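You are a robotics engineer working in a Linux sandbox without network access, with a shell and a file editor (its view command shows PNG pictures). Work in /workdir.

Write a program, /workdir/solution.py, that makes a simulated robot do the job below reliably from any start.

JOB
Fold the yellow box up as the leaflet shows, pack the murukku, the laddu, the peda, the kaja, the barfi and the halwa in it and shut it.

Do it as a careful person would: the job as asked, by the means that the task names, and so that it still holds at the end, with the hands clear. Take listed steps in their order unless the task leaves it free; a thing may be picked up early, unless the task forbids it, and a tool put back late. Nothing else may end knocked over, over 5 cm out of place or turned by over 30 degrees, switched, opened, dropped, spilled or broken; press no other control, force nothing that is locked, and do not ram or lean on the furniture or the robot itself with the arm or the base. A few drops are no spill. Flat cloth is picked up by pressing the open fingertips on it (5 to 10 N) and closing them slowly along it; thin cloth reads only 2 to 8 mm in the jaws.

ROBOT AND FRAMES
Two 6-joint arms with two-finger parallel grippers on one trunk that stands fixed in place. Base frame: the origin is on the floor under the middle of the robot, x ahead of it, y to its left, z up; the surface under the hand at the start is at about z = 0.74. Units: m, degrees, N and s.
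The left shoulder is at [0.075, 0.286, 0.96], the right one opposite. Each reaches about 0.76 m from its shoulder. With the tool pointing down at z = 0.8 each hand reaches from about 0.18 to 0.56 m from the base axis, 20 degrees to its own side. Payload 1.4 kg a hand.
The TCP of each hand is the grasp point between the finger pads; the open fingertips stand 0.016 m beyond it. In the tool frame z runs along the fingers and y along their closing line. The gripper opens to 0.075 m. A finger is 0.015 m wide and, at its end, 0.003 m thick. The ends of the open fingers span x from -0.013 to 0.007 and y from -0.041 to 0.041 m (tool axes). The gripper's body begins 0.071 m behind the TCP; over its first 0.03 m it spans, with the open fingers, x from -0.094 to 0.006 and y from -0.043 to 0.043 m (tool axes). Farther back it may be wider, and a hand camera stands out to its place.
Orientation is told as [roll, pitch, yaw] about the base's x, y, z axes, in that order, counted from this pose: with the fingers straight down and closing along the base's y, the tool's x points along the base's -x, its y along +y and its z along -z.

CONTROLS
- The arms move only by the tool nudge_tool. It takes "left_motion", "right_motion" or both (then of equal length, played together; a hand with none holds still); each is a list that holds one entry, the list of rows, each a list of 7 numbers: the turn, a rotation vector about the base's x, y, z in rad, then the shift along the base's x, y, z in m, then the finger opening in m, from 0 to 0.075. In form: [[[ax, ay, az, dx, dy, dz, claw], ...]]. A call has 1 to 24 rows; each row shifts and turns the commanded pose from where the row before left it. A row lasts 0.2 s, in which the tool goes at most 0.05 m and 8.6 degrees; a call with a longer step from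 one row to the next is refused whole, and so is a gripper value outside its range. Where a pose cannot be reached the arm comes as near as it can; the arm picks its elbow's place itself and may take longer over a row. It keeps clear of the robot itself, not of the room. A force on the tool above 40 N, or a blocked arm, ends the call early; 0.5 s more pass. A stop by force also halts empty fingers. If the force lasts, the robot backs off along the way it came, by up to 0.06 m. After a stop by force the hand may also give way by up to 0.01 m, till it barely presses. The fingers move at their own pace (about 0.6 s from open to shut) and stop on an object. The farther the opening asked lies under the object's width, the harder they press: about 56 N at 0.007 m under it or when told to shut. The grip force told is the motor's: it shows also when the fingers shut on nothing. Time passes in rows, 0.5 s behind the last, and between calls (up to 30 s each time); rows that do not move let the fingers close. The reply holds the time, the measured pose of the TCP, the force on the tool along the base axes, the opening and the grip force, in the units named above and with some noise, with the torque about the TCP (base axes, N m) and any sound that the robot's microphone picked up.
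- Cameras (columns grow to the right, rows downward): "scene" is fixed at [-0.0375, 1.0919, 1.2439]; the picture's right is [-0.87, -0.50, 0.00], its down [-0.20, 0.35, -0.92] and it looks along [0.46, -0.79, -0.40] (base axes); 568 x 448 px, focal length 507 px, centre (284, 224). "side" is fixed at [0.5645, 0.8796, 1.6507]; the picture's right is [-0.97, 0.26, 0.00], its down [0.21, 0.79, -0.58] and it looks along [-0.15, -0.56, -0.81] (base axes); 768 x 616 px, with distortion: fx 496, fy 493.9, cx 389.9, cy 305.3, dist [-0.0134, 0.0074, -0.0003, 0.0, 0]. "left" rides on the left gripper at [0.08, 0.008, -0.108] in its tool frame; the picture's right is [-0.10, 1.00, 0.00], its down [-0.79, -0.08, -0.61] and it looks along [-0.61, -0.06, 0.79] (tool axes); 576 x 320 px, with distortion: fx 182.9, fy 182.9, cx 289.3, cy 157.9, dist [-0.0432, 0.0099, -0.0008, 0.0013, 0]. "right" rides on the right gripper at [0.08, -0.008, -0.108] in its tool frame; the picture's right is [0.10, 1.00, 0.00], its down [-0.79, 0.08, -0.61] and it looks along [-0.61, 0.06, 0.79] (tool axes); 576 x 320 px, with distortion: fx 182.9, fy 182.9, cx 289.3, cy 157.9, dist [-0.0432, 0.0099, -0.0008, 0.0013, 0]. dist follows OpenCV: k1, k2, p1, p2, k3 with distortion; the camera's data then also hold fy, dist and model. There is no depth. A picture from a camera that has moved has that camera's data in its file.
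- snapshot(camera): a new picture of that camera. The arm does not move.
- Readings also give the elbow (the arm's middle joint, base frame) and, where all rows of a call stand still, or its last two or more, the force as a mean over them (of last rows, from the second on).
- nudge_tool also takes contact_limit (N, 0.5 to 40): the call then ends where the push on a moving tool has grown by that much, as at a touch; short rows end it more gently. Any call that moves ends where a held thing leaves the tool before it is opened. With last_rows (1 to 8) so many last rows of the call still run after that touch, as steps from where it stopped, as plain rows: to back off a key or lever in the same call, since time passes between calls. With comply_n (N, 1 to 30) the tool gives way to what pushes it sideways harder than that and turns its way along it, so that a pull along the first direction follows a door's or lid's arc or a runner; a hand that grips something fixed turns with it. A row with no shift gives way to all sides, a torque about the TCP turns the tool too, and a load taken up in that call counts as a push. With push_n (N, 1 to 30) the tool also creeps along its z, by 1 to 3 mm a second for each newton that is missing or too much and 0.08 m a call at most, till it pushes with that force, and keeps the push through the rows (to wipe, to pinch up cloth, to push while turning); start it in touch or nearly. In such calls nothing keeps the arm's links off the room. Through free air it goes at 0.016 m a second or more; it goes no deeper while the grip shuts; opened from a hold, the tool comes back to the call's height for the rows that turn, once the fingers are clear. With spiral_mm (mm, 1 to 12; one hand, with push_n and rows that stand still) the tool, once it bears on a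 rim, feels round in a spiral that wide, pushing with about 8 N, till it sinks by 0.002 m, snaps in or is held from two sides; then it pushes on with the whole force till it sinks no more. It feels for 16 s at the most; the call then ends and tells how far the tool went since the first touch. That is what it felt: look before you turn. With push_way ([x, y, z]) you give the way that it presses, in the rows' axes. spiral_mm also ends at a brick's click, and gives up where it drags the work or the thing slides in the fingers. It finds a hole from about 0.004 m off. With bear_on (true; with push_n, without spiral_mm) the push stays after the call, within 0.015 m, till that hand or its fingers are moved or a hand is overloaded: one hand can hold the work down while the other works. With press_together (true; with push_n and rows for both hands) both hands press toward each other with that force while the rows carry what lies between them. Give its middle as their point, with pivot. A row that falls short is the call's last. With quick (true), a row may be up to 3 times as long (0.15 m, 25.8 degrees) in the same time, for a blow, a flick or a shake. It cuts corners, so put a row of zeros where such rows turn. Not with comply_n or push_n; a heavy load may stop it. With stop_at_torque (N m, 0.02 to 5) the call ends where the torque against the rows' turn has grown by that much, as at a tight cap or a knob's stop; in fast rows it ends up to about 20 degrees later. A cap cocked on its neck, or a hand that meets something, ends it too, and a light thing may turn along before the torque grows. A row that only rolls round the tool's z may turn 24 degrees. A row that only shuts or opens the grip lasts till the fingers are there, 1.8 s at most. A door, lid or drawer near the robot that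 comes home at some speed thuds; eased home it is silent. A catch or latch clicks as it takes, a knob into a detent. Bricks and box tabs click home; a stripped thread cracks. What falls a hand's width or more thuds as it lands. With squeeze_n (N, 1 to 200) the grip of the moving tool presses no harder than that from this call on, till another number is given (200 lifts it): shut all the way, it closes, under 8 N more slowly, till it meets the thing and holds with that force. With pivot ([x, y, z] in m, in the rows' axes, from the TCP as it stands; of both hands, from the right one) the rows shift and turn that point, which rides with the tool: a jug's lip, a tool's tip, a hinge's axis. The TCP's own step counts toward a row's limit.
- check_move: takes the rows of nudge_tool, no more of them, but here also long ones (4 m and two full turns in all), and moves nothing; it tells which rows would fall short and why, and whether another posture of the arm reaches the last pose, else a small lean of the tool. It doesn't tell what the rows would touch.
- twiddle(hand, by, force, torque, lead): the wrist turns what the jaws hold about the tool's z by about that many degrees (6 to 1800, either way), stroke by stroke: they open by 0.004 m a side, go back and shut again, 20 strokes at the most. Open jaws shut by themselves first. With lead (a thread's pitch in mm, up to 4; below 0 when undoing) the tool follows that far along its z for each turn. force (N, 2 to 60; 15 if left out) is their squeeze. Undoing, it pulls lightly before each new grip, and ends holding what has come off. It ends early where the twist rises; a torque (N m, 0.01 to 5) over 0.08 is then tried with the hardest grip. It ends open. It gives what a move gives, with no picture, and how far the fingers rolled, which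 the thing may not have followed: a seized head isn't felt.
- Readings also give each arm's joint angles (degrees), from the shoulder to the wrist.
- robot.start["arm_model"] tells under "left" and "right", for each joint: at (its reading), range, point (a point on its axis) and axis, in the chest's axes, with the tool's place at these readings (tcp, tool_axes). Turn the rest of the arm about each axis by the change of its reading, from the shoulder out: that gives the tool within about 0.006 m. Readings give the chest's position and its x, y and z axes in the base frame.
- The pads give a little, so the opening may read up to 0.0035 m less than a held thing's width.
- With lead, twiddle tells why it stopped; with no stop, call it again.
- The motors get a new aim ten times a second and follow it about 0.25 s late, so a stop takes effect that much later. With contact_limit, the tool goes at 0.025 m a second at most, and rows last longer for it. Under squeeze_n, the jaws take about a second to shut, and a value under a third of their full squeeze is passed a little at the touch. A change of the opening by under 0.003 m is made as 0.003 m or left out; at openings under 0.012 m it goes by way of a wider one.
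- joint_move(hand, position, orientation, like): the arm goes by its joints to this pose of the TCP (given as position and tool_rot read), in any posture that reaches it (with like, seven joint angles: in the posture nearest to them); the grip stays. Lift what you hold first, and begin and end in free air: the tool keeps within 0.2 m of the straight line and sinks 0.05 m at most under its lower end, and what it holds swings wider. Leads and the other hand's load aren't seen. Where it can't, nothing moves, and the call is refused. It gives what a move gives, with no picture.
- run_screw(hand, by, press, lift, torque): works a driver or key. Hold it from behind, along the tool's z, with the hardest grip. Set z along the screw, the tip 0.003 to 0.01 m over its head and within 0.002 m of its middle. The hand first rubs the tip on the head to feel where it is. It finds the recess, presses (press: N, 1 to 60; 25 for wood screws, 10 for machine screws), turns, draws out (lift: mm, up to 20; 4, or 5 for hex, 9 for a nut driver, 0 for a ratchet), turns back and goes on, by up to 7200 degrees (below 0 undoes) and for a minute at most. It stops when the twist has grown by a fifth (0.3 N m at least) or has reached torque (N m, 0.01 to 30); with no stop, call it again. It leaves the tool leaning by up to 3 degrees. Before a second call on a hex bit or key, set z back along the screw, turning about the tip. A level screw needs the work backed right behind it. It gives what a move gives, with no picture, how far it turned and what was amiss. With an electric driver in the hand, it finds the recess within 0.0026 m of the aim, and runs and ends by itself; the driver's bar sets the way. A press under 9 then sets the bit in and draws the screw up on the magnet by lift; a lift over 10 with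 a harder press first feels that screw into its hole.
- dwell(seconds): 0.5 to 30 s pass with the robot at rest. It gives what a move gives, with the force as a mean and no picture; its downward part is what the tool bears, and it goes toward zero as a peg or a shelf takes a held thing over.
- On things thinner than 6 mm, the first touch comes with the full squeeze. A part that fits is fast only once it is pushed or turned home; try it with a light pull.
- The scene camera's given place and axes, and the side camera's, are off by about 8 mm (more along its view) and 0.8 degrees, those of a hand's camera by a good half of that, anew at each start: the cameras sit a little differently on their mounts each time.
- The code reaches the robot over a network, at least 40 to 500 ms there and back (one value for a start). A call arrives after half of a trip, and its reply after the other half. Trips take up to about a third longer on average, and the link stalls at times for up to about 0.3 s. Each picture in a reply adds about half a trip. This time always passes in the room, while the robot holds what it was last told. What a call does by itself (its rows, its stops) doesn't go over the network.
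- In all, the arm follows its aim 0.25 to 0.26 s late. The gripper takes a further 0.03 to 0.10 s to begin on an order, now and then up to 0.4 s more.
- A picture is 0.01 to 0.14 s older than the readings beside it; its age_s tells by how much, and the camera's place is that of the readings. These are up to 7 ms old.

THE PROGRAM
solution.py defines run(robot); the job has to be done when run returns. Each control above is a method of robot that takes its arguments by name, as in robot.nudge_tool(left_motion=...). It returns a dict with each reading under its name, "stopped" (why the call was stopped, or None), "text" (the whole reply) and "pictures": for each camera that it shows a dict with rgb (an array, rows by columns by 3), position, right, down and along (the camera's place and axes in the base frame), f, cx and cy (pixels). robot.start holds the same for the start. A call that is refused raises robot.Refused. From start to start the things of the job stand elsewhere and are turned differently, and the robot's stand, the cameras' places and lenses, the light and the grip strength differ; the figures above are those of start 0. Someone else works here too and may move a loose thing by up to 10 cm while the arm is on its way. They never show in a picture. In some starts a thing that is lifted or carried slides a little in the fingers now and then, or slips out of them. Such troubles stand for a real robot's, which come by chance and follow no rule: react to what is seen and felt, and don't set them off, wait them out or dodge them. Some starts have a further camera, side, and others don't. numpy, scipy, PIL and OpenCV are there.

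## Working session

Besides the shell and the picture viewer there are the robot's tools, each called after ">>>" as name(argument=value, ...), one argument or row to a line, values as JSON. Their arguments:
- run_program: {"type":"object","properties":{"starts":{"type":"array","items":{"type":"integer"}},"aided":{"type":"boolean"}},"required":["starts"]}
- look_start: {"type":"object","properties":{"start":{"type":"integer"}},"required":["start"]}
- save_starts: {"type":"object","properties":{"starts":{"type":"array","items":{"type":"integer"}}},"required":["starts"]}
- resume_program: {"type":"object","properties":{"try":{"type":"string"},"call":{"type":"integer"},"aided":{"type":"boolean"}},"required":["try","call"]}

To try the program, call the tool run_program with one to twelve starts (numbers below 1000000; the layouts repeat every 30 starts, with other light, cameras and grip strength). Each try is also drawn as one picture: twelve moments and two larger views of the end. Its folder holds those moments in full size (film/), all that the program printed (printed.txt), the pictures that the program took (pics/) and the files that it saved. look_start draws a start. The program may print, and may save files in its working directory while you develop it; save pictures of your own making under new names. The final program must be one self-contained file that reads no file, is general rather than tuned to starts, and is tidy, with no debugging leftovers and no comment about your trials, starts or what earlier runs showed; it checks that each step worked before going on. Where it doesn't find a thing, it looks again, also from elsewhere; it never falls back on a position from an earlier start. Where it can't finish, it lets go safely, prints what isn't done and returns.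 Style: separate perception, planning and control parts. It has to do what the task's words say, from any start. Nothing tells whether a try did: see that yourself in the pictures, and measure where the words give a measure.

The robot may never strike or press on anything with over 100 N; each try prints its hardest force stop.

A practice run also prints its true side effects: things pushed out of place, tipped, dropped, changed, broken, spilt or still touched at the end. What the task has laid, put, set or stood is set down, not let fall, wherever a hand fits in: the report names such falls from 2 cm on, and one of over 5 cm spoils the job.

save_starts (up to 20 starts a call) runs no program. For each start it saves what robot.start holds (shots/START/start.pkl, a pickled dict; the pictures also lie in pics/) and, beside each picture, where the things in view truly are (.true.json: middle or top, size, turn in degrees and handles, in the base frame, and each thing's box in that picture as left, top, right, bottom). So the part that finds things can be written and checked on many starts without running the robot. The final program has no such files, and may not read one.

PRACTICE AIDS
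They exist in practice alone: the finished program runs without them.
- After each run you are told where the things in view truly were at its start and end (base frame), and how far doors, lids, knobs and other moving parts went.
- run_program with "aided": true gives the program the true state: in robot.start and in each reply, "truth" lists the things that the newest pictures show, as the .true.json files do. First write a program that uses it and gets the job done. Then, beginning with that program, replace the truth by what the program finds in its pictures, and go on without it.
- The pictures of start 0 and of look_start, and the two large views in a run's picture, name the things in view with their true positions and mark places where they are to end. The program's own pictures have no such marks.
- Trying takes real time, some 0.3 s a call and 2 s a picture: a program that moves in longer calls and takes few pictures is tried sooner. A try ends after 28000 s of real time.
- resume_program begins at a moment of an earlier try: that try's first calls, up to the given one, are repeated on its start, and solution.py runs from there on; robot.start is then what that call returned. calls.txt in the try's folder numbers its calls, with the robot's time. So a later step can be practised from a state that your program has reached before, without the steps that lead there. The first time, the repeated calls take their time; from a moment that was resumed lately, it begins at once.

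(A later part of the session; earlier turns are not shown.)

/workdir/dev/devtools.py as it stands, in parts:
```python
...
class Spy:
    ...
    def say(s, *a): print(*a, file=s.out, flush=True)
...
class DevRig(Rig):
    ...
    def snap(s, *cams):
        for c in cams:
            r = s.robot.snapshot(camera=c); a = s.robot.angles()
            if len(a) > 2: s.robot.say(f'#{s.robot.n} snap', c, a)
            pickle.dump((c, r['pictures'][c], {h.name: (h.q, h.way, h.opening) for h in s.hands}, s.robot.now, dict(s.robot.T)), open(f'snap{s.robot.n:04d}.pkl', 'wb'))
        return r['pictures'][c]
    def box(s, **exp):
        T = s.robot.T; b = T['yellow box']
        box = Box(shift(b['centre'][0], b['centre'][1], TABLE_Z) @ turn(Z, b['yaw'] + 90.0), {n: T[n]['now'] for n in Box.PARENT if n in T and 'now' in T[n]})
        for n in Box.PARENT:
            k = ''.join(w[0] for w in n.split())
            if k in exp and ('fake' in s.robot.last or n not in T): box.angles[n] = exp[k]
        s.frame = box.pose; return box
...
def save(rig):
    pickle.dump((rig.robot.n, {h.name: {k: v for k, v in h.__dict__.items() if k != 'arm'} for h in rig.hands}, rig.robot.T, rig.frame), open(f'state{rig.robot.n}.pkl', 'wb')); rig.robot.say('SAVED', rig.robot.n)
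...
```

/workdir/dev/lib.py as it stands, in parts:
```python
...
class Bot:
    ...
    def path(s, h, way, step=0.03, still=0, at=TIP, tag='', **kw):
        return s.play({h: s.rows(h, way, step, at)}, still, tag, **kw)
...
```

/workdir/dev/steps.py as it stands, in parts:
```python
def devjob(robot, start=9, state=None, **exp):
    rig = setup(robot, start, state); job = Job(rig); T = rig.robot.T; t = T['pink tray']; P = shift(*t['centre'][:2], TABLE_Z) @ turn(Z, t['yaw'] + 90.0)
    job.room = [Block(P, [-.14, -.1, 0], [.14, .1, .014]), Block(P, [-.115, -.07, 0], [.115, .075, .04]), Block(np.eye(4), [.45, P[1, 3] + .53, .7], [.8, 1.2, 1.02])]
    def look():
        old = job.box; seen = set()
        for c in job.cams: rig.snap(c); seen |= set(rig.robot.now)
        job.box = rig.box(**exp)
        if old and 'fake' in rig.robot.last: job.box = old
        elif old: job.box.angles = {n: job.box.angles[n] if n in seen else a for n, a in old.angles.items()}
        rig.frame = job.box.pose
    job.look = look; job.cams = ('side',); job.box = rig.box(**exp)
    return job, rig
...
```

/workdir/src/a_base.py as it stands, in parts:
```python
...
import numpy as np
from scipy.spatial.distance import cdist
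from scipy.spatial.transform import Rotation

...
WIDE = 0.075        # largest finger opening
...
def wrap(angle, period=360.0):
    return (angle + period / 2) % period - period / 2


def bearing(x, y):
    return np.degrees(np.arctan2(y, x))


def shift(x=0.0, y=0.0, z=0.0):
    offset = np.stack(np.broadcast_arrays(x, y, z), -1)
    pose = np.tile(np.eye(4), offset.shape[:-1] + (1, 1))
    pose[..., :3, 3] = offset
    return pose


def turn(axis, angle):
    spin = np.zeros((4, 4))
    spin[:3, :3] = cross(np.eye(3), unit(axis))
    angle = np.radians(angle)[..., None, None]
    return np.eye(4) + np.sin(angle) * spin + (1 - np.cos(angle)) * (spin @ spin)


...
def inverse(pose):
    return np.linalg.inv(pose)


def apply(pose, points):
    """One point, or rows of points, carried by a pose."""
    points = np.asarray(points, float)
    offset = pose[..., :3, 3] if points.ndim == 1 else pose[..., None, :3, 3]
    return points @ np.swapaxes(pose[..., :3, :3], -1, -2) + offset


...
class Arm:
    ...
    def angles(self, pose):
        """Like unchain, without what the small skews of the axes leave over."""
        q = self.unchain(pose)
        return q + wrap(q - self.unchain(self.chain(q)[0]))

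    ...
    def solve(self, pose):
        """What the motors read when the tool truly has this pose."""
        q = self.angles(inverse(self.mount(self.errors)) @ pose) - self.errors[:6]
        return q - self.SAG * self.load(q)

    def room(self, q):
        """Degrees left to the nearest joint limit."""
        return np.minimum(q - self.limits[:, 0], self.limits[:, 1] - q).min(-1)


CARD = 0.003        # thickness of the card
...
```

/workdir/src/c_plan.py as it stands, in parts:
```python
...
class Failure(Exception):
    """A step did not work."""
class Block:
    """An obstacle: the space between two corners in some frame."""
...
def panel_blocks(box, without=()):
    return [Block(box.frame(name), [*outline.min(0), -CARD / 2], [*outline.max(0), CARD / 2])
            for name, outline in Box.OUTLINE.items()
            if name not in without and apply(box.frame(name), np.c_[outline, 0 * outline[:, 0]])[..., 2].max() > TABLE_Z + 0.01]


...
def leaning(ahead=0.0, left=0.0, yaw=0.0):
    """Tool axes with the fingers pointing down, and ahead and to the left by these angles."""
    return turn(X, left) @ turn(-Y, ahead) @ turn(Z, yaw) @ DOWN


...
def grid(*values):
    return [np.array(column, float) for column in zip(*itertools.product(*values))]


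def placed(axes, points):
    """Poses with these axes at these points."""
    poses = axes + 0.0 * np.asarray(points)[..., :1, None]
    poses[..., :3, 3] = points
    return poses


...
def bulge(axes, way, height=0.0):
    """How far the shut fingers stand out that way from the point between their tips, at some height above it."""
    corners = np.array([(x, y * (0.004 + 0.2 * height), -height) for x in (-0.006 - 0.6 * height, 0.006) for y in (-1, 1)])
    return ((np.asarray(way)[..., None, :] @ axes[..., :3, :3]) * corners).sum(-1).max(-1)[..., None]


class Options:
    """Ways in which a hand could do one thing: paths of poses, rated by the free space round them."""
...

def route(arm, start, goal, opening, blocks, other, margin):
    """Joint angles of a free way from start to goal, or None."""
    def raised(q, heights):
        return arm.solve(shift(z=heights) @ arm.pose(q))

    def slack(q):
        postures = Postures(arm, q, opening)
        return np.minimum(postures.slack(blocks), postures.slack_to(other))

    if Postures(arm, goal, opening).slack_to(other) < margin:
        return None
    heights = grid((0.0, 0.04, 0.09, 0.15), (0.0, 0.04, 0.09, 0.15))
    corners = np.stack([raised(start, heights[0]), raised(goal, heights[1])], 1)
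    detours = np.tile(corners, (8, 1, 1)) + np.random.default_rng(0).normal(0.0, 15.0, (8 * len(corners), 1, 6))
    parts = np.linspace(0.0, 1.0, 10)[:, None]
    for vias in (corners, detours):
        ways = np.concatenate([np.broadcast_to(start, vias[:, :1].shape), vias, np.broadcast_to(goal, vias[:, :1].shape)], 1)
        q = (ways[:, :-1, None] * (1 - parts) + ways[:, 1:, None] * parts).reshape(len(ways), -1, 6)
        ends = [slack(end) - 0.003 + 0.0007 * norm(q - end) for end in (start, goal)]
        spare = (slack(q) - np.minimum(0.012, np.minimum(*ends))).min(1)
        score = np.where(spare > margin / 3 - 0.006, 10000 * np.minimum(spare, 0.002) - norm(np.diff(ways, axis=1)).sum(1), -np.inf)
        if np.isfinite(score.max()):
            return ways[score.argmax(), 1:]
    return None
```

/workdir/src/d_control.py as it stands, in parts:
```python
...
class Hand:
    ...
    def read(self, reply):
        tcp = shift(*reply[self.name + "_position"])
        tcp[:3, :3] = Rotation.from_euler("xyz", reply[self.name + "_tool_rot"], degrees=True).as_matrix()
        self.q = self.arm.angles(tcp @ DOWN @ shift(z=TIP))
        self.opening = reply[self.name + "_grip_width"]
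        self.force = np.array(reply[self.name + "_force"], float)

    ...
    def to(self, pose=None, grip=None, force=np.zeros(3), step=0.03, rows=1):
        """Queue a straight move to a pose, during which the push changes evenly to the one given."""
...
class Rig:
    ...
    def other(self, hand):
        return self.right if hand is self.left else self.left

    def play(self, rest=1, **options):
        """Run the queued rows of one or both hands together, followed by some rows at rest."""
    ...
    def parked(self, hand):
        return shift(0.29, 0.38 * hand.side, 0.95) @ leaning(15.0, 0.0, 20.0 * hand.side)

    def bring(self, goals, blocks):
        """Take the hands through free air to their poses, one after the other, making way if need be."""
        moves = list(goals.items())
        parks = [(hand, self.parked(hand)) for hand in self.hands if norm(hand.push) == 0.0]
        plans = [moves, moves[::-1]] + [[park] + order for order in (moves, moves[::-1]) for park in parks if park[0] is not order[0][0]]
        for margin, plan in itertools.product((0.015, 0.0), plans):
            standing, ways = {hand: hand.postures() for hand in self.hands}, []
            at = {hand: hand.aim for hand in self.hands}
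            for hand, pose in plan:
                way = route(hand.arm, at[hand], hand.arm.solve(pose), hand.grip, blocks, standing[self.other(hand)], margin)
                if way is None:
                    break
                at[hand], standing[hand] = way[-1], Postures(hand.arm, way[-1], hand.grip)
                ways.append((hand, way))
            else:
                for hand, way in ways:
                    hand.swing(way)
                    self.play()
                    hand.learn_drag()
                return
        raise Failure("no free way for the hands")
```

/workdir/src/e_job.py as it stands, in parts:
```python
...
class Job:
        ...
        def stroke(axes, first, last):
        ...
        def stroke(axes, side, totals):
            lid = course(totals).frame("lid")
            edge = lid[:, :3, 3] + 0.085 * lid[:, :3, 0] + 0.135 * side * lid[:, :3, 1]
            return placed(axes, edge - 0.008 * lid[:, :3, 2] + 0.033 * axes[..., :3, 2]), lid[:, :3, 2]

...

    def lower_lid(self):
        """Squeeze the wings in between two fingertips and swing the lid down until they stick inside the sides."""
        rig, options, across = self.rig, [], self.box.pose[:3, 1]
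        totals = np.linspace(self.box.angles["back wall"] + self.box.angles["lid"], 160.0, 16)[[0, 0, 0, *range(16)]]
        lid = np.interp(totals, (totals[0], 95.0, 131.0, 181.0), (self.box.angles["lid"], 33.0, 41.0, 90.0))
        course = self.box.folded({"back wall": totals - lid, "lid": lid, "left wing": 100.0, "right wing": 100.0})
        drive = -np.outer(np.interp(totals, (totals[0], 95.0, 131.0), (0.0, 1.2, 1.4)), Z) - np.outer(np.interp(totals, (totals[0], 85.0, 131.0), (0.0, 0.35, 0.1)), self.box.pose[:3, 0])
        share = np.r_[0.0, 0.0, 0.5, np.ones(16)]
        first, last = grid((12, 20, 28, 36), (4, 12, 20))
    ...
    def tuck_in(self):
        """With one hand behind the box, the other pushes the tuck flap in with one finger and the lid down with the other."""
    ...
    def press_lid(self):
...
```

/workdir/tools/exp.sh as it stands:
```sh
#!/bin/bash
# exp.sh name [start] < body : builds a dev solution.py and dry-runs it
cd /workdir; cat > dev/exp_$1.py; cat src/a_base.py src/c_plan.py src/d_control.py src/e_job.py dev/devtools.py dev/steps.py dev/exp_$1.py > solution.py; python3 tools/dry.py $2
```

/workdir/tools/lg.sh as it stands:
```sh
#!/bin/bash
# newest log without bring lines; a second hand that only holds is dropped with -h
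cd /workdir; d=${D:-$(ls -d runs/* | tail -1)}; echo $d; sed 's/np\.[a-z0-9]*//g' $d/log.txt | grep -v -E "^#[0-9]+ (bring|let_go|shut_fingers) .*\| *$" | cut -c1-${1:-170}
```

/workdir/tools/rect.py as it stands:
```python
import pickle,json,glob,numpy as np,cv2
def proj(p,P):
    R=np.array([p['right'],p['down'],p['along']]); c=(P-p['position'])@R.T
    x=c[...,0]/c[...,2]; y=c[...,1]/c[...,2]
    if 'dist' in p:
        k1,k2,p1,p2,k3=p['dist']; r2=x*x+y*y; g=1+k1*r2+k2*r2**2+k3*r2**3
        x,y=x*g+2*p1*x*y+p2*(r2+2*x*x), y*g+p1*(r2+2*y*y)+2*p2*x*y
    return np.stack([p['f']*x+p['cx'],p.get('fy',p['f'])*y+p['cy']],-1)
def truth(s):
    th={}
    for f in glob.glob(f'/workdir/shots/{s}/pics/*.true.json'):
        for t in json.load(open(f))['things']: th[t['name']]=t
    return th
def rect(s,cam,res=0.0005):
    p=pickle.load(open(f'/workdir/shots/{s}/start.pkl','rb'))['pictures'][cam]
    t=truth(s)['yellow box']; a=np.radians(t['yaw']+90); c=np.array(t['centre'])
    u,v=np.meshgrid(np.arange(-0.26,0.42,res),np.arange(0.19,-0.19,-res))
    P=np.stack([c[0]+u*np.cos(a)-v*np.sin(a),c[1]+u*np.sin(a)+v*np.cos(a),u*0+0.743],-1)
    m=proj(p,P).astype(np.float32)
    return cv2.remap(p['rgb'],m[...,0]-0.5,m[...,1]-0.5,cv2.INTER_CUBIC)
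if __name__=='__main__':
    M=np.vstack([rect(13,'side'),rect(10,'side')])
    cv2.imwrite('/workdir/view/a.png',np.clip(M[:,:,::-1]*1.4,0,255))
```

>>> resume_program(
  try="040_start9",
  call=263,
  aided=true,
)

```text
start 9: the program ran to its end; ended at 709 s after 79 calls; force stops 0; side effects: none; picture: runs/046_start9/film.png
truly, at the start (base frame, m): yellow box middle [0.363, 0.128, 0.741], turned -82.0 degrees; murukku middle [0.351, -0.092, 0.753], turned -106.0 degrees; yellow box inside top [0.364, 0.128, 0.743], turned -82.0 degrees; laddu middle [0.349, -0.181, 0.761], turned -99.0 degrees; peda middle [0.437, -0.093, 0.753], turned -92.0 degrees; kaja middle [0.435, -0.183, 0.753], turned -85.0 degrees; barfi middle [0.523, -0.095, 0.753], turned -78.0 degrees; halwa middle [0.521, -0.185, 0.754], turned -71.0 degrees; yellow box right front ear middle [0.267, -0.008, 0.741], turned to -0.0 degrees (shut 90.0, open 0.0); yellow box front wall middle [0.251, 0.113, 0.741], turned to -0.0 degrees (shut 90.0, open 0.0); yellow box wall top middle [0.223, 0.109, 0.741], turned to -0.0 degrees (shut 90.0, open 0.0); yellow box inner wall middle [0.195, 0.105, 0.741], turned to -0.0 degrees (shut 90.0, open 0.0); yellow box right side middle [0.379, 0.006, 0.741], turned to 0.0 degrees (shut 90.0, open 0.0); pink tray middle [0.436, -0.138, 0.747], turned -91.0 degrees; dishcloth middle [0.356, -0.447, 0.759], its own corners [[0.314, -0.424, 0.741], [0.311, -0.503, 0.747], [0.453, -0.494, 0.742], [0.5, -0.372, 0.741]], 27% lying open; yellow box left front ear middle [0.235, 0.234, 0.741], turned to -0.0 degrees (shut 90.0, open 0.0)
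truly, at the end (base frame, m): yellow box middle [0.302, 0.14, 0.741], turned -86.0 degrees; murukku middle [0.351, -0.092, 0.753], turned -106.0 degrees; yellow box inside top [0.303, 0.14, 0.743], turned -86.0 degrees; laddu middle [0.349, -0.181, 0.761], turned -99.0 degrees; peda middle [0.437, -0.093, 0.753], turned -92.0 degrees; kaja middle [0.435, -0.183, 0.753], turned -85.0 degrees; barfi middle [0.523, -0.095, 0.753], turned -78.0 degrees; halwa middle [0.521, -0.185, 0.754], turned -71.0 degrees; yellow box left lid wing middle [0.422, 0.251, 0.863], turned to 55.9 degrees (shut 90.0, open 0.0); yellow box left side middle [0.295, 0.236, 0.767], turned to 90.5 degrees (shut 90.0, open 0.0); yellow box right lid wing middle [0.435, 0.046, 0.863], turned to 57.2 degrees (shut 90.0, open 0.0); yellow box right side middle [0.308, 0.044, 0.767], turned to 91.5 degrees (shut 90.0, open 0.0); yellow box left back ear middle [0.382, 0.213, 0.767], turned to 87.2 degrees (shut 90.0, open 0.0); yellow box right back ear middle [0.386, 0.078, 0.766], turned to 96.2 degrees (shut 90.0, open 0.0); yellow box lid middle [0.444, 0.149, 0.856], turned to 32.9 degrees (shut 90.0, open 0.0); yellow box wall top middle [0.218, 0.134, 0.793], turned to 79.2 degrees (shut 90.0, open 0.0)
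truly, parts that move: yellow box right front ear turns from 90 (shut) to 0 (open) degrees: -0 at the start, -0 to 89.6 on the way, 89.6 at the end; yellow box front wall turns from 90 (shut) to 0 (open) degrees: -0 at the start, -0 to 90.5 on the way, 89.6 at the end; yellow box wall top turns from 90 (shut) to 0 (open) degrees: -0 at the start, -0 to 80.5 on the way, 79.2 at the end; yellow box inner wall turns from 90 (shut) to 0 (open) degrees: -0 at the start, -0 to 101.3 on the way, 99.9 at the end; yellow box right side turns from 90 (shut) to 0 (open) degrees: 0 at the start, 0 to 91.5 on the way, 91.5 at the end; yellow box left front ear turns from 90 (shut) to 0 (open) degrees: -0 at the start, -0 to -0 on the way, -0 at the end; yellow box left back ear turns from 90 (shut) to 0 (open) degrees: 85.5 at the start, 85.4 to 98 on the way, 87.2 at the end; yellow box back wall turns from 90 (shut) to 0 (open) degrees: -0 at the start, -1.7 to 90.6 on the way, 45.1 at the end
```

```bash
cd /workdir && tools/lg.sh 190
```

```text
runs/046_start9
PLAN lift the lid right 2.26 [((19), (0.7)), ((184), (0.56))] [[0.0, -0.17, -0.98], [-0.08, -0.07, 0.03]]
#264 tilt_and_reach l 103,53,87 e 1,-1,2 1d F 0,-1,-0 g40 | 373,135,1 y-2 t0 fw=90 iw=100 lbe=86 ls=92 rbe=97 rs=92 wt=80 
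#267 tilt_and_reach l -102,-71,29 e -0,2,-1 1d F 1,-1,0 g9/50N | 356,141,24 y1 t16 bw=-1.7 iw=101 lbe=85 wt=79 
#268 bring r 205,-147,53 e 1,1,-4 1d F -2,0,1 g0 | 357,142,25 y1 t17 l=-0.6 
#269 lift_lid r 212,-93,27 e 3,-2,5 1d F -5,-1,2 g0 | 357,142,26 y1 t17 
#270 lift_lid l -92,-70,28 e 5,1,-0 2d F -3,1,2 g9/50N | 365,141,1 y1 t0 bw=13.6 iw=100 l=8.6 rw=4.5 wt=80 
#271 20/110 t2.5 r 191,-94,69 e -2,-4,-10 2d F 5,-1,-3 g0 | 367,144,1 y2 t0 bw=32 l=8.8 rw=6.1 
#272 37/110 t3.4 r 163,-95,97 e -6,-4,-10 3d F 3,-1,-4 g0 | 366,145,1 y2 t0 bw=53 rw=5.8 
#273 56/110 t3.7 r 123,-96,117 e -9,2,-3 2d F 3,-0,-2 g0 | bw=77 l=8.5 rw=4.2 
#274 79/110 t2.8 r 71,-98,123 e 2,-2,-7 1d F 6,0,-1 g0 | 367,143,1 y1 t0 bw=91 l=15.6 rw=4.9 
#275 109/110 t3.0 r 30,-99,107 e 14,-3,-3 3d F 5,-2,1 g0 | l=41 rw=6.4 
#276 110/110 t4.0 r 29,-99,106 e 15,-3,-1 3d F 4,-2,2 g0 |  
#277 110/110 t4.0 r 29,-99,106 e 15,-3,-1 3d F 5,-2,3 g0 |  
#278 lift_lid r 192,-148,83 e 0,3,-1 1d F 3,0,-1 g0 | l=18.7 rw=1.5 
#279 set_down l -94,-60,88 e 1,-1,-1 1d F 1,0,-0 g40 | 364,142,0 y1 t0 l=18.3 wt=79 
SAVED 283
#285 bring l -0,135,76 e 0,1,-2 0d F -2,-0,1 g0 | lbe=87 ls=91 
#287 carry l -27,104,36 e 5,-0,-0 1d F 2,5,-0 g0 r -31,-106,36 e -2,-4,-1 1d F 2,-2,-1 g0 | 336,134,0 y-1 t0 bw=39 lbe=88 ls=92 rbe=96 
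#288 carry l -27,134,86 e 4,-2,3 1d F 0,0,-0 g0 r -31,-136,86 e 3,6,3 2d F 0,1,-1 g0 |  
#293 crease_wings l -3,141,86 e 2,-1,4 1d F -0,-1,-1 g64 r 1,-128,86 e 2,5,4 1d F -0,-1,-0 g64 |  
#294 bring l 184,137,169 e -1,3,-1 1d F -4,-1,0 g64 | l=17.4 tf=-1.3 
#296 twist l 197,107,131 e 3,4,0 0d F 1,1,2 g64 r 195,-108,132 e 4,-1,4 1d F -2,-3,1 g64 |  
#297 twist l 179,103,142 e 5,2,-2 1d F 3,2,0 g2/30N r 181,-105,141 e 6,-4,2 2d F 3,0,-1 g2/32N | 338,137,1 y-3 t0 bw=38 lw=47 l=18.7 rw=35 tf=-1.2 
#298 twist l 176,87,144 e 1,3,-0 1d F -3,2,-1 g2/31N r 176,-87,144 e 3,3,5 1d F -0,-4,1 g2/31N | 335,143,1 y-3 t0 lw=109 l=17.7 rw=104 
#299 twist l 161,121,180 e -1,-2,-3 1d F 1,-0,-2 g26 r 141,-124,156 e 4,-1,3 1d F 3,2,-2 g26 | 335,138,0 y-2 t0 lw=56 l=18.8 rw=54 
SAVED 303
PLAN crease the tuck flap left 2.15 [((120), (0.15)), ((189), (0.99))] [[0.0, 0.17, -0.98], [-0.08, -0.07, 0.03]]
#304 tilt_and_reach r 144,-126,156 e 4,-1,3 1d F 1,0,-0 g40 |  
#307 tilt_and_reach r -71,-73,29 e -1,3,2 1d F -1,-3,1 g9/50N | 343,144,1 y1 t0 iw=101 
#309 bring l 236,-5,219 e 3,-0,4 1d F -2,-0,-0 g26 | l=18.0 
#311 snap left | rfe=90
#312 twist l 244,-29,177 e 4,3,1 0d F 0,0,0 g64 | l=17.8 
#313 twist l 225,-30,186 e 2,4,-2 1d F 2,0,1 g2/31N | 344,144,1 y1 t0 l=21.5 rw=53 tf=43 
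#314 twist l 212,-31,171 e 4,2,-9 2d F -2,-0,1 g2/31N | 348,143,1 y1 t0 l=20.1 tf=122 
#315 twist l 198,-9,216 e 2,-3,-2 1d F 2,-1,-1 g26 | 348,142,1 y0 t0 l=16.7 tf=64 
#319 set_down r -70,-83,88 e 0,5,-1 1d F -0,0,-1 g40 | 348,142,0 y0 t0 iw=100 
SAVED 323
PLAN lower 2.08 [(array([36., 12.]), (0.54)), (array([28.,  4.]), (0.53))]
#327 1 s5.5 l 171,122,129 e 3,3,1 1d F 1,0,1 g0 r 171,-123,129 e 3,-1,4 1d F -3,-2,-2 g0 |  
#328 2 s5.5 l 164,103,134 e 5,-3,-0 1d F 3,2,0 g0 r 164,-103,133 e 3,3,5 1d F -4,-5,-1 g0 | 346,144,0 y0 t0 bw=37 lw=85 rw=83 
#329 3 s5.5 l 164,94,134 e 5,-2,-0 1d F 2,4,-1 g0 r 164,-94,134 e 0,4,5 1d F -1,-6,1 g0 | 345,145,1 y-1 t0 lw=99 l=16.8 rw=100 
#330 3 s4.7 l 164,94,134 e 5,-3,-0 1d F 1,4,-1 g0 r 164,-94,134 e -0,5,5 1d F -4,-7,-1 g0 |  
#331 7 s3.6 l 102,94,150 e -2,-1,-7 1d F 3,3,-1 g0 r 102,-94,150 e 1,1,-4 1d F 4,-0,1 g0 | 304,136,0 y2 t0 bw=45 lw=95 l=19.5 rw=98 
#332 10 s3.4 l 54,94,144 e 3,-2,-2 1d F 2,2,0 g0 r 54,-94,144 e 3,-1,-2 1d F 3,-2,2 g0 | 303,136,0 y2 t0 lw=93 l=34 rw=97 
#333 13 s3.4 l 10,94,123 e 2,-3,-0 1d F -0,2,2 g0 r 10,-94,123 e 2,-4,-3 1d F 2,-2,2 g0 | 302,136,0 y2 t0 lbe=89 lw=91 l=38 rw=95 
#334 15 s3.5 l -9,94,102 e 6,-3,0 1d F 1,3,2 g0 r -9,-94,102 e 6,-2,8 1d F 1,-4,3 g0 | 302,137,0 y3 t0 lw=92 l=46 rw=96 
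#335 18 s3.4 l -21,94,66 e 8,-2,5 2d F -1,8,5 g0 r -21,-94,66 e 11,5,31 3d F -1,-12,17 g0 | 303,140,0 y3 t0 lbe=96 lw=93 l=66 rw=101 
#336 snap side | lbe=97
#337 snap scene | lbe=98
#338 lower_lid l -21,119,116 e 5,-2,1 1d F -0,-0,-1 g0 r -21,-119,116 e 0,6,7 2d F -1,-0,-1 g0 | 302,140,0 y4 t0 lbe=87 ls=90 lw=56 l=33 rw=57 
SAVED 342
```

```bash
cd /workdir
python3 - <<'E'
import sys; sys.path.insert(0,'tools')
from rect import truth
T=truth(9)
for n in ('murukku','laddu','peda','kaja','barfi','halwa','pink tray'): print(T[n])
for s in range(30):
    T=truth(s); b=T['yellow box']; t=T['pink tray']; print(s,[round(v,3) for v in b['centre'][:2]],round(b['yaw']+90),[round(v,3) for v in t['centre'][:2]],round(t['yaw']+90),end=' | ' if s%2==0 else '\n')
E
```

```text
{'name': 'murukku', 'centre': [0.351, -0.092, 0.753], 'size': [0.05, 0.05, 0.017], 'yaw': -106.0, 'tilt': 0, 'foot_top_z': [0.744, 0.761], 'box': [222, 113, 247, 135]}
{'name': 'laddu', 'centre': [0.349, -0.181, 0.761], 'size': [0.037, 0.037, 0.034], 'yaw': -99.0, 'tilt': 0, 'foot_top_z': [0.744, 0.778], 'box': [179, 119, 199, 138]}
{'name': 'peda', 'centre': [0.437, -0.093, 0.753], 'size': [0.042, 0.042, 0.018], 'yaw': -92.0, 'tilt': 0, 'foot_top_z': [0.744, 0.762]}
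{'name': 'kaja', 'centre': [0.435, -0.183, 0.753], 'size': [0.038, 0.029, 0.019], 'yaw': -85.0, 'tilt': 0, 'foot_top_z': [0.744, 0.763], 'box': [196, 151, 216, 166]}
{'name': 'barfi', 'centre': [0.523, -0.095, 0.753], 'size': [0.04, 0.04, 0.018], 'yaw': -78.0, 'tilt': 0, 'foot_top_z': [0.744, 0.762], 'box': [251, 173, 262, 190]}
{'name': 'halwa', 'centre': [0.521, -0.185, 0.754], 'size': [0.044, 0.03, 0.02], 'yaw': -71.0, 'tilt': 0, 'foot_top_z': [0.744, 0.764]}
{'name': 'pink tray', 'centre': [0.436, -0.138, 0.747], 'size': [0.2, 0.28, 0.014], 'yaw': -91.0, 'tilt': 0, 'foot_top_z': [0.74, 0.754], 'box': [155, 95, 275, 195]}
0 [0.322, 0.145] -6 [0.431, -0.142] -1 | Traceback (most recent call last):
  File "<stdin>", line 6, in <module>
KeyError: 'pink tray'
```

```bash
cd /workdir && python3 - <<'E'
import sys; sys.path.insert(0,'tools')
from rect import truth
f=lambda t:(' '.join(f'{v:.3f}' for v in t['centre'][:2])+f" {t['yaw']+90:.0f}") if t else '-'
for s in range(30):
    T=truth(s); print(s,'box',f(T.get('yellow box')),'tray',f(T.get('pink tray')),'halwa',f(T.get('halwa')),'muru',f(T.get('murukku')), [ (n,T[n]['size']) for n in ('murukku','laddu','halwa') if n in T and T[n]['size'] not in ([0.05, 0.05, 0.017],[0.037, 0.037, 0.034],[0.044, 0.03, 0.02])])
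E
```

```text
0 box 0.322 0.145 -6 tray 0.431 -0.142 -1 halwa 0.516 -0.189 19 muru 0.346 -0.096 -16 []
1 box 0.296 0.237 22 tray - halwa 0.516 -0.085 20 muru 0.344 0.005 -15 []
2 box 0.440 0.181 -1 tray 0.533 -0.090 2 halwa 0.620 -0.133 22 muru 0.446 -0.048 -13 []
3 box 0.392 0.190 14 tray - halwa 0.633 -0.137 19 muru 0.463 -0.043 -16 []
4 box 0.367 0.193 10 tray - halwa 0.564 -0.138 19 muru 0.394 -0.044 -16 []
5 box 0.417 0.126 0 tray 0.480 -0.140 0 halwa 0.566 -0.185 20 muru 0.394 -0.095 -15 []
6 box 0.366 0.212 -16 tray 0.430 -0.090 0 halwa 0.516 -0.135 20 muru 0.344 -0.045 -15 []
7 box 0.421 0.207 -1 tray 0.480 -0.090 0 halwa 0.566 -0.135 20 muru 0.394 -0.045 -15 []
8 box 0.361 0.054 -6 tray 0.443 -0.241 -3 halwa 0.526 -0.290 17 muru 0.359 -0.191 -18 []
9 box 0.363 0.128 8 tray 0.436 -0.138 -1 halwa 0.521 -0.185 19 muru 0.351 -0.092 -16 []
10 box 0.339 0.229 13 tray 0.432 -0.035 6 halwa 0.522 -0.071 26 muru 0.342 0.001 -9 []
11 box 0.330 0.158 16 tray 0.430 -0.140 0 halwa 0.516 -0.185 20 muru 0.344 -0.095 -15 []
12 box 0.322 0.020 7 tray - halwa 0.534 -0.279 23 muru 0.358 -0.198 -12 []
13 box 0.382 0.035 2 tray - halwa 0.588 -0.278 22 muru 0.414 -0.193 -13 []
14 box 0.374 0.035 -4 tray 0.478 -0.243 1 halwa 0.565 -0.285 21 muru 0.391 -0.200 -14 []
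15 box 0.400 0.052 12 tray 0.530 -0.240 0 halwa 0.616 -0.285 20 muru 0.444 -0.195 -15 []
16 box 0.357 0.077 -6 tray 0.425 -0.188 -2 halwa 0.510 -0.236 18 muru 0.340 -0.141 -17 []
17 box 0.361 0.094 3 tray 0.430 -0.190 0 halwa 0.516 -0.235 20 muru 0.344 -0.145 -15 []
18 box 0.414 0.252 -5 tray 0.498 -0.044 -2 halwa 0.582 -0.092 18 muru 0.414 0.005 -17 []
19 box 0.429 0.189 12 tray - halwa 0.616 -0.135 20 muru 0.444 -0.045 -15 []
20 box 0.348 0.247 2 tray - halwa 0.579 -0.071 29 muru 0.395 -0.010 -6 []
21 box 0.395 0.086 22 tray - halwa 0.616 -0.235 20 muru 0.444 -0.145 -15 []
22 box 0.445 0.159 10 tray 0.541 -0.138 -1 halwa 0.625 -0.185 19 muru 0.456 -0.091 -16 []
23 box 0.318 0.036 4 tray - halwa 0.516 -0.285 20 muru 0.344 -0.195 -15 []
24 box 0.305 0.247 10 tray - halwa 0.535 -0.083 21 muru 0.362 0.005 -14 []
25 box 0.359 0.074 -3 tray - halwa 0.566 -0.235 20 muru 0.394 -0.145 -15 []
26 box 0.408 0.092 11 tray 0.480 -0.190 0 halwa 0.566 -0.235 20 muru 0.394 -0.145 -15 []
27 box 0.423 0.190 14 tray - halwa 0.566 -0.135 20 muru 0.394 -0.045 -15 []
28 box 0.381 0.189 -10 tray - halwa 0.566 -0.135 20 muru 0.394 -0.045 -15 []
29 box 0.354 0.194 5 tray 0.430 -0.090 0 halwa 0.516 -0.135 20 muru 0.344 -0.045 -15 []
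```

```bash
cd /workdir && python3 - <<'E'
p='src/a_base.py'; s=open(p).read()
s=s.replace("from scipy.spatial.distance import cdist\n","from scipy.optimize import linear_sum_assignment\nfrom scipy.spatial.distance import cdist\n")
s=s.rstrip('\n')+'''


# Length, width and height of the sweets, in the order of packing.
SWEETS = {"murukku": (0.050, 0.050, 0.017), "laddu": (0.037, 0.037, 0.034), "peda": (0.042, 0.042, 0.018),
          "kaja": (0.038, 0.029, 0.019), "barfi": (0.040, 0.040, 0.018), "halwa": (0.044, 0.030, 0.020)}
ROUND = ("murukku", "laddu", "peda")


'''
open(p,'w').write(s)
p='src/c_plan.py'; s=open(p).read()
s=s.replace('''def route(arm''','''SLOTS = [(u, v) for u in (-0.028, 0.042) for v in (-0.054, 0.0, 0.054)]     # places for sweets in the box


def sweet_blocks(sweets, without=()):
    return [Block(pose, np.multiply(SWEETS[name], [-0.45, -0.45, 0.0]), np.multiply(SWEETS[name], [0.45, 0.45, 1.0]))
            for name, pose in sweets.items() if name not in without]


def transfers(hand, name, pose, spots, blocks):
    """Options to take a sweet to one of the spots, with the spot and the width in the jaws for each."""
    length, width, height = SWEETS[name]
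    radial, *onward = (bearing(*(point[:2] - hand.arm.points[0, :2])) for point in [pose[:3, 3], *spots])
    own = bearing(*pose[:2, 0])
    heading, ahead, left = grid(radial + np.arange(-60, 61, 20) if name in ROUND else own + np.arange(0, 360, 90),
                                (0, 12, 22, 30, 37, 44, 51), (-10, 0, 10))
    axes = turn(Z, heading) @ leaning(ahead, left)
    depths = np.minimum((height / 2 - 0.003 - bulge(axes, -Z) - 0.02 * np.abs(axes[:, 2, 1:2])) / -axes[:, 2, 2:3], 0.01)
    grasps = placed(axes, apply(pose, [0.0, 0.0, height / 2]) + depths * axes[:, :3, 2])
    widths = np.where(np.abs(wrap(heading - own, 180.0)) < 45.0, width, length)
    lifts = shift(z=np.array([0.08, 0.03, 0.0]))
    takes = Options(hand, lifts @ grasps[:, None], ahead / 150 + np.abs(left) / 15, blocks, min(length + 0.026, WIDE), keep=24)
    take, spot, spin = (column.astype(int) for column in grid(range(max(1, len(takes.scores))), range(len(spots)), range(-60, 61, 20)))
    take, spot, spin = (column[take < len(takes.scores)] for column in (take, spot, spin))
    moves = shift(*spots[spot].T) @ turn(Z, np.array(onward)[spot] - radial + spin) @ shift(*-pose[:3, 3])
    puts = Options(hand, moves[:, None] @ takes.paths[take], np.abs(spin) / 400 - takes.scores[take], blocks, length + 0.01, keep=len(take))
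    puts.paths = np.concatenate([takes.paths[take[puts.numbers]], puts.paths], 1)
    return puts, spot[puts.numbers], widths[takes.numbers[take[puts.numbers]]]


def plan_transfer(hands, waiting, spots, sweets, blocks):
    """Share the spots out among the waiting sweets. Gives the hand, path, spot and width for the first of them."""
    scores, plans = np.full((len(waiting), len(spots)), -100.0), {}
    for (k, name), hand in itertools.product(enumerate(waiting), hands):
        options, numbers, widths = transfers(hand, name, sweets[name], spots, blocks + sweet_blocks(sweets, waiting[:k + 1]))
        for spot, best in zip(*np.unique(numbers, return_index=True)):
            if options.scores[best] > scores[k, spot]:
                scores[k, spot], plans[k, spot] = options.scores[best], (hand, options.paths[best], spot, widths[best])
    spot = linear_sum_assignment(scores, maximize=True)[1][0]
    plan_transfer.log = scores  # DEV
    if (0, spot) not in plans:
        raise Failure("no hand has room to pack the " + waiting[0])
    return plans[0, spot]


def route(arm''')
open(p,'w').write(s)
p='src/d_control.py'; s=open(p).read()
s=s.replace("hand.arm.solve(pose), hand.grip, blocks","hand.arm.solve(pose), max(hand.grip, hand.opening), blocks")
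open(p,'w').write(s)
p='src/e_job.py'; s=open(p).read()
s=s.replace('''    def lower_lid(self):''','''    def pack(self):
        rig, waiting = self.rig, list(SWEETS)
        spots = apply(self.box.pose, [(u, v, CARD) for u, v in SLOTS])
        while waiting:
            blocks = [self.room[-1]] + panel_blocks(self.box)
            hand, (above, near, take, over, low, put), spot, width = plan_transfer(rig.hands, waiting, spots, self.sweets, blocks)
            name = waiting.pop(0)
            rig.robot.say('PLAN', name, hand.name, spot, plan_transfer.log[0], take[:3, 2], put[:3, 2])  # DEV
            hand.to(grip=min(width + 0.026, WIDE), rows=2)
            rig.play()
            rig.bring({rig.other(hand): rig.parked(rig.other(hand)), hand: above}, self.blocks())
            rig.snap(hand.name)  # DEV
            hand.to(near).to(take, step=0.008).to(rows=1).to(grip=0.0, rows=2)
            rig.play(squeeze_n=3.5)
            hand.to(above, step=0.015)
            rig.play()
            rig.bring({hand: over}, self.blocks() + [Block(self.box.pose, [-0.1, -0.11, 0.0], [0.1, 0.11, 0.056])])
            hand.to(low, step=0.018).to(shift(z=-0.001) @ put, step=0.008)
            rig.play()
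            hand.to(grip=width + 0.01, rows=2).to(over, step=0.015)
            rig.play()
            self.sweets[name] = put @ inverse(take) @ self.sweets[name]
            spots = np.delete(spots, spot, 0)

    def lower_lid(self):''')
open(p,'w').write(s)
p='dev/steps.py'; s=open(p).read()
s=s.replace("    job.look = look;","    job.sweets = {n: shift(*T[n]['centre'][:2], T[n]['foot_top_z'][0]) @ turn(Z, T[n]['yaw']) for n in SWEETS}\n    job.look = look;")
open(p,'w').write(s)
E
tools/exp.sh 25 <<'E'
@guarded
def run(robot):
    job, rig = devjob(robot, state='046_start9/state323.pkl'); L, R = rig.hands; job.cams = ('side', 'scene', 'right', 'left')
    job.pack(); job.look(); save(rig)
    job.lower_lid(); job.look(); save(rig)
    if job.box.angles['lid'] < 45: return
    job.tuck_in(); job.look(); save(rig)
    job.press_lid(); job.look(); robot.dwell(seconds=10) if 'fake' not in rig.robot.last else 0; job.look(); save(rig)
E
grep PLAN /tmp/dry/log.txt | sed 's/np\.[a-z0-9]*//g'
```

```text
calls 77
PLAN murukku left 1 [1.7 1.9 1.7 1.4 1.9 1.5] [ 0.1 -0.2 -1. ] [ 0.2 -0.1 -1. ]
PLAN laddu right 0 [1.9 1.8 1.6 1.8 1.5] [ 0.1  0.2 -1. ] [-0.   0.2 -1. ]
PLAN peda right 0 [1.8 1.6 1.9 1.6] [ 0.2  0.5 -0.9] [-0.1  0.5 -0.9]
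PLAN kaja right 1 [1.6 1.9 1.5] [ 0.4  0.  -0.9] [ 0.3  0.2 -0.9]
PLAN barfi right 1 [1.3 1.5] [ 0.5  0.1 -0.9] [ 0.4  0.4 -0.9]
PLAN halwa right 0 [1.6] [-0.  0. -1.] [-0.  0. -1.]
PLAN lower 2.07 [(array([36., 12.]), (0.55)), (array([36.,  4.]), (0.52))]
PLAN tuck left 2.87 [((25), (1.0)), ((73), (0.87))]
```

>>> resume_program(
  try="046_start9",
  call=323,
  aided=true,
)

```text
start 9: the program ran to its end; ended at 890 s after 89 calls; force stops 0; side effects: none; picture: runs/047_start9/film.png
truly, at the start (base frame, m): yellow box middle [0.363, 0.128, 0.741], turned -82.0 degrees; murukku middle [0.351, -0.092, 0.753], turned -106.0 degrees; yellow box inside top [0.364, 0.128, 0.743], turned -82.0 degrees; laddu middle [0.349, -0.181, 0.761], turned -99.0 degrees; peda middle [0.437, -0.093, 0.753], turned -92.0 degrees; kaja middle [0.435, -0.183, 0.753], turned -85.0 degrees; barfi middle [0.523, -0.095, 0.753], turned -78.0 degrees; halwa middle [0.521, -0.185, 0.754], turned -71.0 degrees; yellow box right front ear middle [0.267, -0.008, 0.741], turned to -0.0 degrees (shut 90.0, open 0.0); yellow box front wall middle [0.251, 0.113, 0.741], turned to -0.0 degrees (shut 90.0, open 0.0); yellow box wall top middle [0.223, 0.109, 0.741], turned to -0.0 degrees (shut 90.0, open 0.0); yellow box inner wall middle [0.195, 0.105, 0.741], turned to -0.0 degrees (shut 90.0, open 0.0); yellow box right side middle [0.379, 0.006, 0.741], turned to 0.0 degrees (shut 90.0, open 0.0); pink tray middle [0.436, -0.138, 0.747], turned -91.0 degrees; dishcloth middle [0.356, -0.447, 0.759], its own corners [[0.314, -0.424, 0.741], [0.311, -0.503, 0.747], [0.453, -0.494, 0.742], [0.5, -0.372, 0.741]], 27% lying open; yellow box left front ear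 middle [0.235, 0.234, 0.741], turned to -0.0 degrees (shut 90.0, open 0.0)
truly, at the end (base frame, m): yellow box middle [0.343, 0.145, 0.741], turned -90.0 degrees; murukku middle [0.313, 0.146, 0.752], turned -83.0 degrees; laddu middle [0.311, 0.093, 0.76], turned -65.0 degrees; peda middle [0.314, 0.2, 0.752], turned -59.0 degrees; yellow box lid flap middle [0.261, 0.144, 0.819], turned to 70.8 degrees (shut 90.0, open 0.0); yellow box wall top middle [0.259, 0.144, 0.793], turned to 79.2 degrees (shut 90.0, open 0.0); yellow box back wall middle [0.43, 0.145, 0.767], turned to 88.9 degrees (shut 90.0, open 0.0); yellow box inner wall middle [0.263, 0.144, 0.769], turned to 99.9 degrees (shut 90.0, open 0.0); yellow box front wall middle [0.256, 0.144, 0.767], turned to 89.6 degrees (shut 90.0, open 0.0); yellow box right back ear middle [0.423, 0.077, 0.767], turned to 96.2 degrees (shut 90.0, open 0.0); yellow box lid middle [0.352, 0.145, 0.815], turned to 75.4 degrees (shut 90.0, open 0.0); yellow box left lid wing middle [0.343, 0.237, 0.796], turned to 88.8 degrees (shut 90.0, open 0.0); yellow box right lid wing middle [0.344, 0.052, 0.796], turned to 87.9 degrees (shut 90.0, open 0.0); yellow box left side middle [0.342, 0.241, 0.767], turned to 90.8 degrees (shut 90.0, open 0.0); yellow box right side middle [0.343, 0.048, 0.767], turned to 90.0 degrees (shut 90.0, open 0.0); pink tray middle [0.436, -0.138, 0.747], turned -91.0 degrees
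truly, parts that move: yellow box right front ear turns from 90 (shut) to 0 (open) degrees: -0 at the start, -0 to 89.6 on the way, 89.6 at the end; yellow box front wall turns from 90 (shut) to 0 (open) degrees: -0 at the start, -0 to 90.5 on the way, 89.6 at the end; yellow box wall top turns from 90 (shut) to 0 (open) degrees: -0 at the start, -0 to 80.5 on the way, 79.2 at the end; yellow box inner wall turns from 90 (shut) to 0 (open) degrees: -0 at the start, -0 to 101.3 on the way, 99.9 at the end; yellow box right side turns from 90 (shut) to 0 (open) degrees: 0 at the start, 0 to 91.5 on the way, 90 at the end; yellow box left front ear turns from 90 (shut) to 0 (open) degrees: -0 at the start, -0 to -0 on the way, -0 at the end; yellow box left back ear turns from 90 (shut) to 0 (open) degrees: 85.5 at the start, 85.4 to 90 on the way, 90 at the end; yellow box back wall turns from 90 (shut) to 0 (open) degrees: -0 at the start, -1.7 to 90.6 on the way, 88.9 at the end
FAIL stopped in row 6 (left hand): the held thing left the tool; the commanded pose is now the measured one
```

```bash
cd /workdir && tools/lg.sh 190
```

```text
runs/047_start9
PLAN murukku left 1 [1.7 1.9 1.7 1.4 1.9 1.5] [ 0.1 -0.2 -1. ] [ 0.2 -0.1 -1. ]
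#324 pack l -58,238,210 e 2,-1,0 1d F 1,0,-0 g75 | 348,142,0 y0 t0 bw=38 fw=90 iw=100 lbe=88 ls=92 rbe=96 rs=92 wt=79 
#325 bring r -58,-522,210 e 2,0,1 1d F 2,-0,2 g40 | lw=56 l=16.7 
#326 bring l 3,-235,88 e -2,-5,0 1d F -3,4,-1 g75 | rw=53 
#328 pack l 4,-235,8 e -0,-2,-1 0d F -0,-1,3 g48/4N |  
#329 pack l 4,-235,88 e -2,-1,-3 1d F -1,-1,-1 g48/4N |  
#331 pack l -27,-0,6 e 0,1,-1 1d F -0,-0,4 g48/4N |  
#332 pack l -27,-0,87 e 0,1,-2 1d F -0,-0,-1 g60 |  
PLAN laddu right 0 [1.9 1.8 1.6 1.8 1.5] [ 0.1  0.2 -1. ] [-0.   0.2 -1. ]
#333 pack r -58,-522,210 e 0,2,-0 0d F 1,-0,-0 g63 |  
#337 pack r 2,-321,11 e 0,-0,-0 1d F 1,-0,2 g34/6N |  
#338 pack r 2,-321,91 e 3,2,-0 1d F -1,0,-2 g34/6N |  
#340 pack r -28,-52,9 e -1,1,1 0d F 1,-0,1 g34/6N |  
#341 pack r -28,-52,90 e -2,4,1 1d F -0,0,-1 g47 |  
PLAN peda right 0 [1.8 1.6 1.9 1.6] [ 0.2  0.5 -0.9] [-0.1  0.5 -0.9]
#342 pack r -28,-52,90 e -2,3,2 1d F -1,0,-1 g68 |  
#344 snap right | tf=64
#345 pack r 90,-233,10 e 2,-2,1 1d F -1,-1,3 g39/7N |  
#346 pack r 90,-233,90 e 1,-0,0 1d F -0,1,-1 g39/7N |  
#348 pack r -28,56,8 e 1,-0,1 0d F -2,-2,4 g39/6N |  
#349 pack r -28,56,89 e -0,2,2 1d F -1,-1,-2 g52 |  
PLAN kaja right 1 [1.6 1.9 1.5] [ 0.4  0.  -0.9] [ 0.3  0.2 -0.9]
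#350 pack r -28,56,89 e 0,2,6 1d F -0,1,-1 g64 |  
#353 pack r 89,-325,9 e 2,-0,1 1d F 0,-0,3 g37/5N |  
#354 pack r 89,-325,89 e 1,1,1 0d F -0,0,-2 g37/4N |  
#356 pack r 43,1,7 e -0,2,2 0d F -0,-1,0 g37/4N |  
#357 pack r 43,1,88 e -2,4,4 1d F -0,1,-2 g48 |  
PLAN barfi right 1 [1.3 1.5] [ 0.5  0.1 -0.9] [ 0.4  0.4 -0.9]
#358 pack r 43,1,88 e -2,4,9 1d F -1,-2,-1 g66 |  
#361 pack r 177,-237,10 e 3,1,2 1d F -1,-0,4 g39/3N |  
#362 pack r 177,-237,90 e 0,1,0 1d F 0,-0,-2 g38/6N |  
#364 pack r 43,55,8 e -1,4,5 1d F -1,-0,4 g38/4N |  
#365 pack r 43,55,89 e -2,5,3 1d F -2,-0,-2 g50 |  
PLAN halwa right 0 [1.6] [-0.  0. -1.] [-0.  0. -1.]
#366 pack r 43,55,89 e -2,5,6 1d F 0,1,0 g56 |  
#369 pack r 173,-327,7 e 0,-3,-0 1d F -0,-1,2 g29/5N |  
#370 pack r 173,-327,87 e 3,0,3 1d F -2,-0,-1 g29/4N |  
#372 pack r 42,-54,5 e -2,-0,2 0d F -1,-0,3 g29/4N |  
#373 pack r 42,-54,86 e -1,4,-3 1d F -1,-1,-1 g40 |  
#376 snap right | rfe=90
SAVED 377
PLAN lower 2.07 [(array([36., 12.]), (0.55)), (array([36.,  4.]), (0.52))]
#382 1 s5.5 l 174,122,128 e 2,3,-1 1d F 2,1,1 g0 r 175,-123,127 e 4,-1,4 1d F -3,-2,-0 g0 | rw=54 
#383 2 s5.5 l 168,103,132 e 4,-2,-3 0d F 3,3,0 g0 r 168,-103,132 e 4,2,4 1d F -2,-5,-1 g0 | 347,142,0 y0 t0 bw=37 lw=86 rw=84 
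#384 3 s5.5 l 168,94,132 e 4,-1,-2 0d F 1,5,-1 g0 r 168,-94,132 e 2,0,3 1d F -2,-7,-1 g0 | bw=38 lw=97 rw=97 
#385 3 s5.4 l 168,94,132 e 4,-1,-2 0d F 2,5,-0 g0 r 168,-94,132 e 2,0,3 1d F -3,-7,0 g0 | rw=98 
#386 7 s5.2 l 105,94,150 e 4,-2,-3 1d F 2,4,1 g0 r 105,-94,150 e -3,1,2 1d F 2,-2,1 g0 | 346,142,0 y0 t0 bw=55 l=28 
#387 10 s4.8 l 57,94,145 e 3,-1,-4 1d F 3,4,-1 g0 r 57,-94,145 e -4,-2,-1 2d F 3,-2,2 g0 | lbe=89 lw=96 l=34 rw=95 
#388 13 s5.0 l 11,94,124 e 4,-0,-3 1d F 2,3,-0 g0 r 11,-94,124 e -5,-3,-2 2d F 1,-4,1 g0 | lbe=90 lw=94 l=38 rw=94 
#389 15 s5.3 l -8,94,103 e 6,-0,-2 1d F 2,4,1 g0 r -8,-94,103 e -3,-3,0 2d F 1,-4,2 g0 | l=47 
#390 18 s5.6 l -21,94,66 e 5,-1,-0 2d F 0,5,2 g0 r -21,-94,66 e -3,-2,-1 2d F -1,-5,1 g0 | lw=96 l=69 rw=95 
#393 lower_lid l -21,119,116 e 4,0,-0 1d F -0,0,-1 g0 r -21,-119,116 e 4,6,6 1d F -0,1,-0 g0 | lw=90 rw=90 
#397 snap left | bw=90
SAVED 397
PLAN tuck left 2.87 [((25), (1.0)), ((73), (0.87))]
#398 tuck_in l -19,119,116 e 2,0,-0 1d F 1,0,-1 g36 |  
#401 tuck_in r 105,-0,30 e 4,-2,-2 1d F 4,4,-1 g0 |  
#402 tuck_in l -69,0,111 e -1,2,-3 1d F 0,1,1 g36 r 105,-0,30 e 5,-2,-2 1d F 3,4,-1 g0 |  
#403 tuck_in l -61,0,101 e -0,-1,-1 1d F -3,-0,2 g36 r 105,-0,30 e 0,-2,-3 1d F 6,1,2 g0 | rs=91 tf=85 
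#404 tuck_in l -51,0,96 e 2,-1,1 1d F -7,0,3 g36 r 105,-0,30 e 0,-1,-2 1d F 3,-2,0 g0 | ls=91 rw=89 tf=122 
#407 tuck_in l -53,0,85 e 4,-0,0 1d F -3,1,4 g36 r 105,-0,30 e -0,-1,-2 1d F 4,-2,-0 g0 | l=70 rs=90 rw=88 tf=120 
#408 tuck_in l -56,0,74 e 7,-1,3 1d F -4,-0,5 g36 r 105,-0,30 e -1,-0,-3 1d F 4,-3,0 g0 | lw=89 l=74 tf=121 
#409 tuck_in l -59,0,65 e 9,-1,4 2d F -4,-0,5 g37/2N r 105,-0,30 e -2,-0,-3 1d F 4,0,1 g0 | l=77 
```

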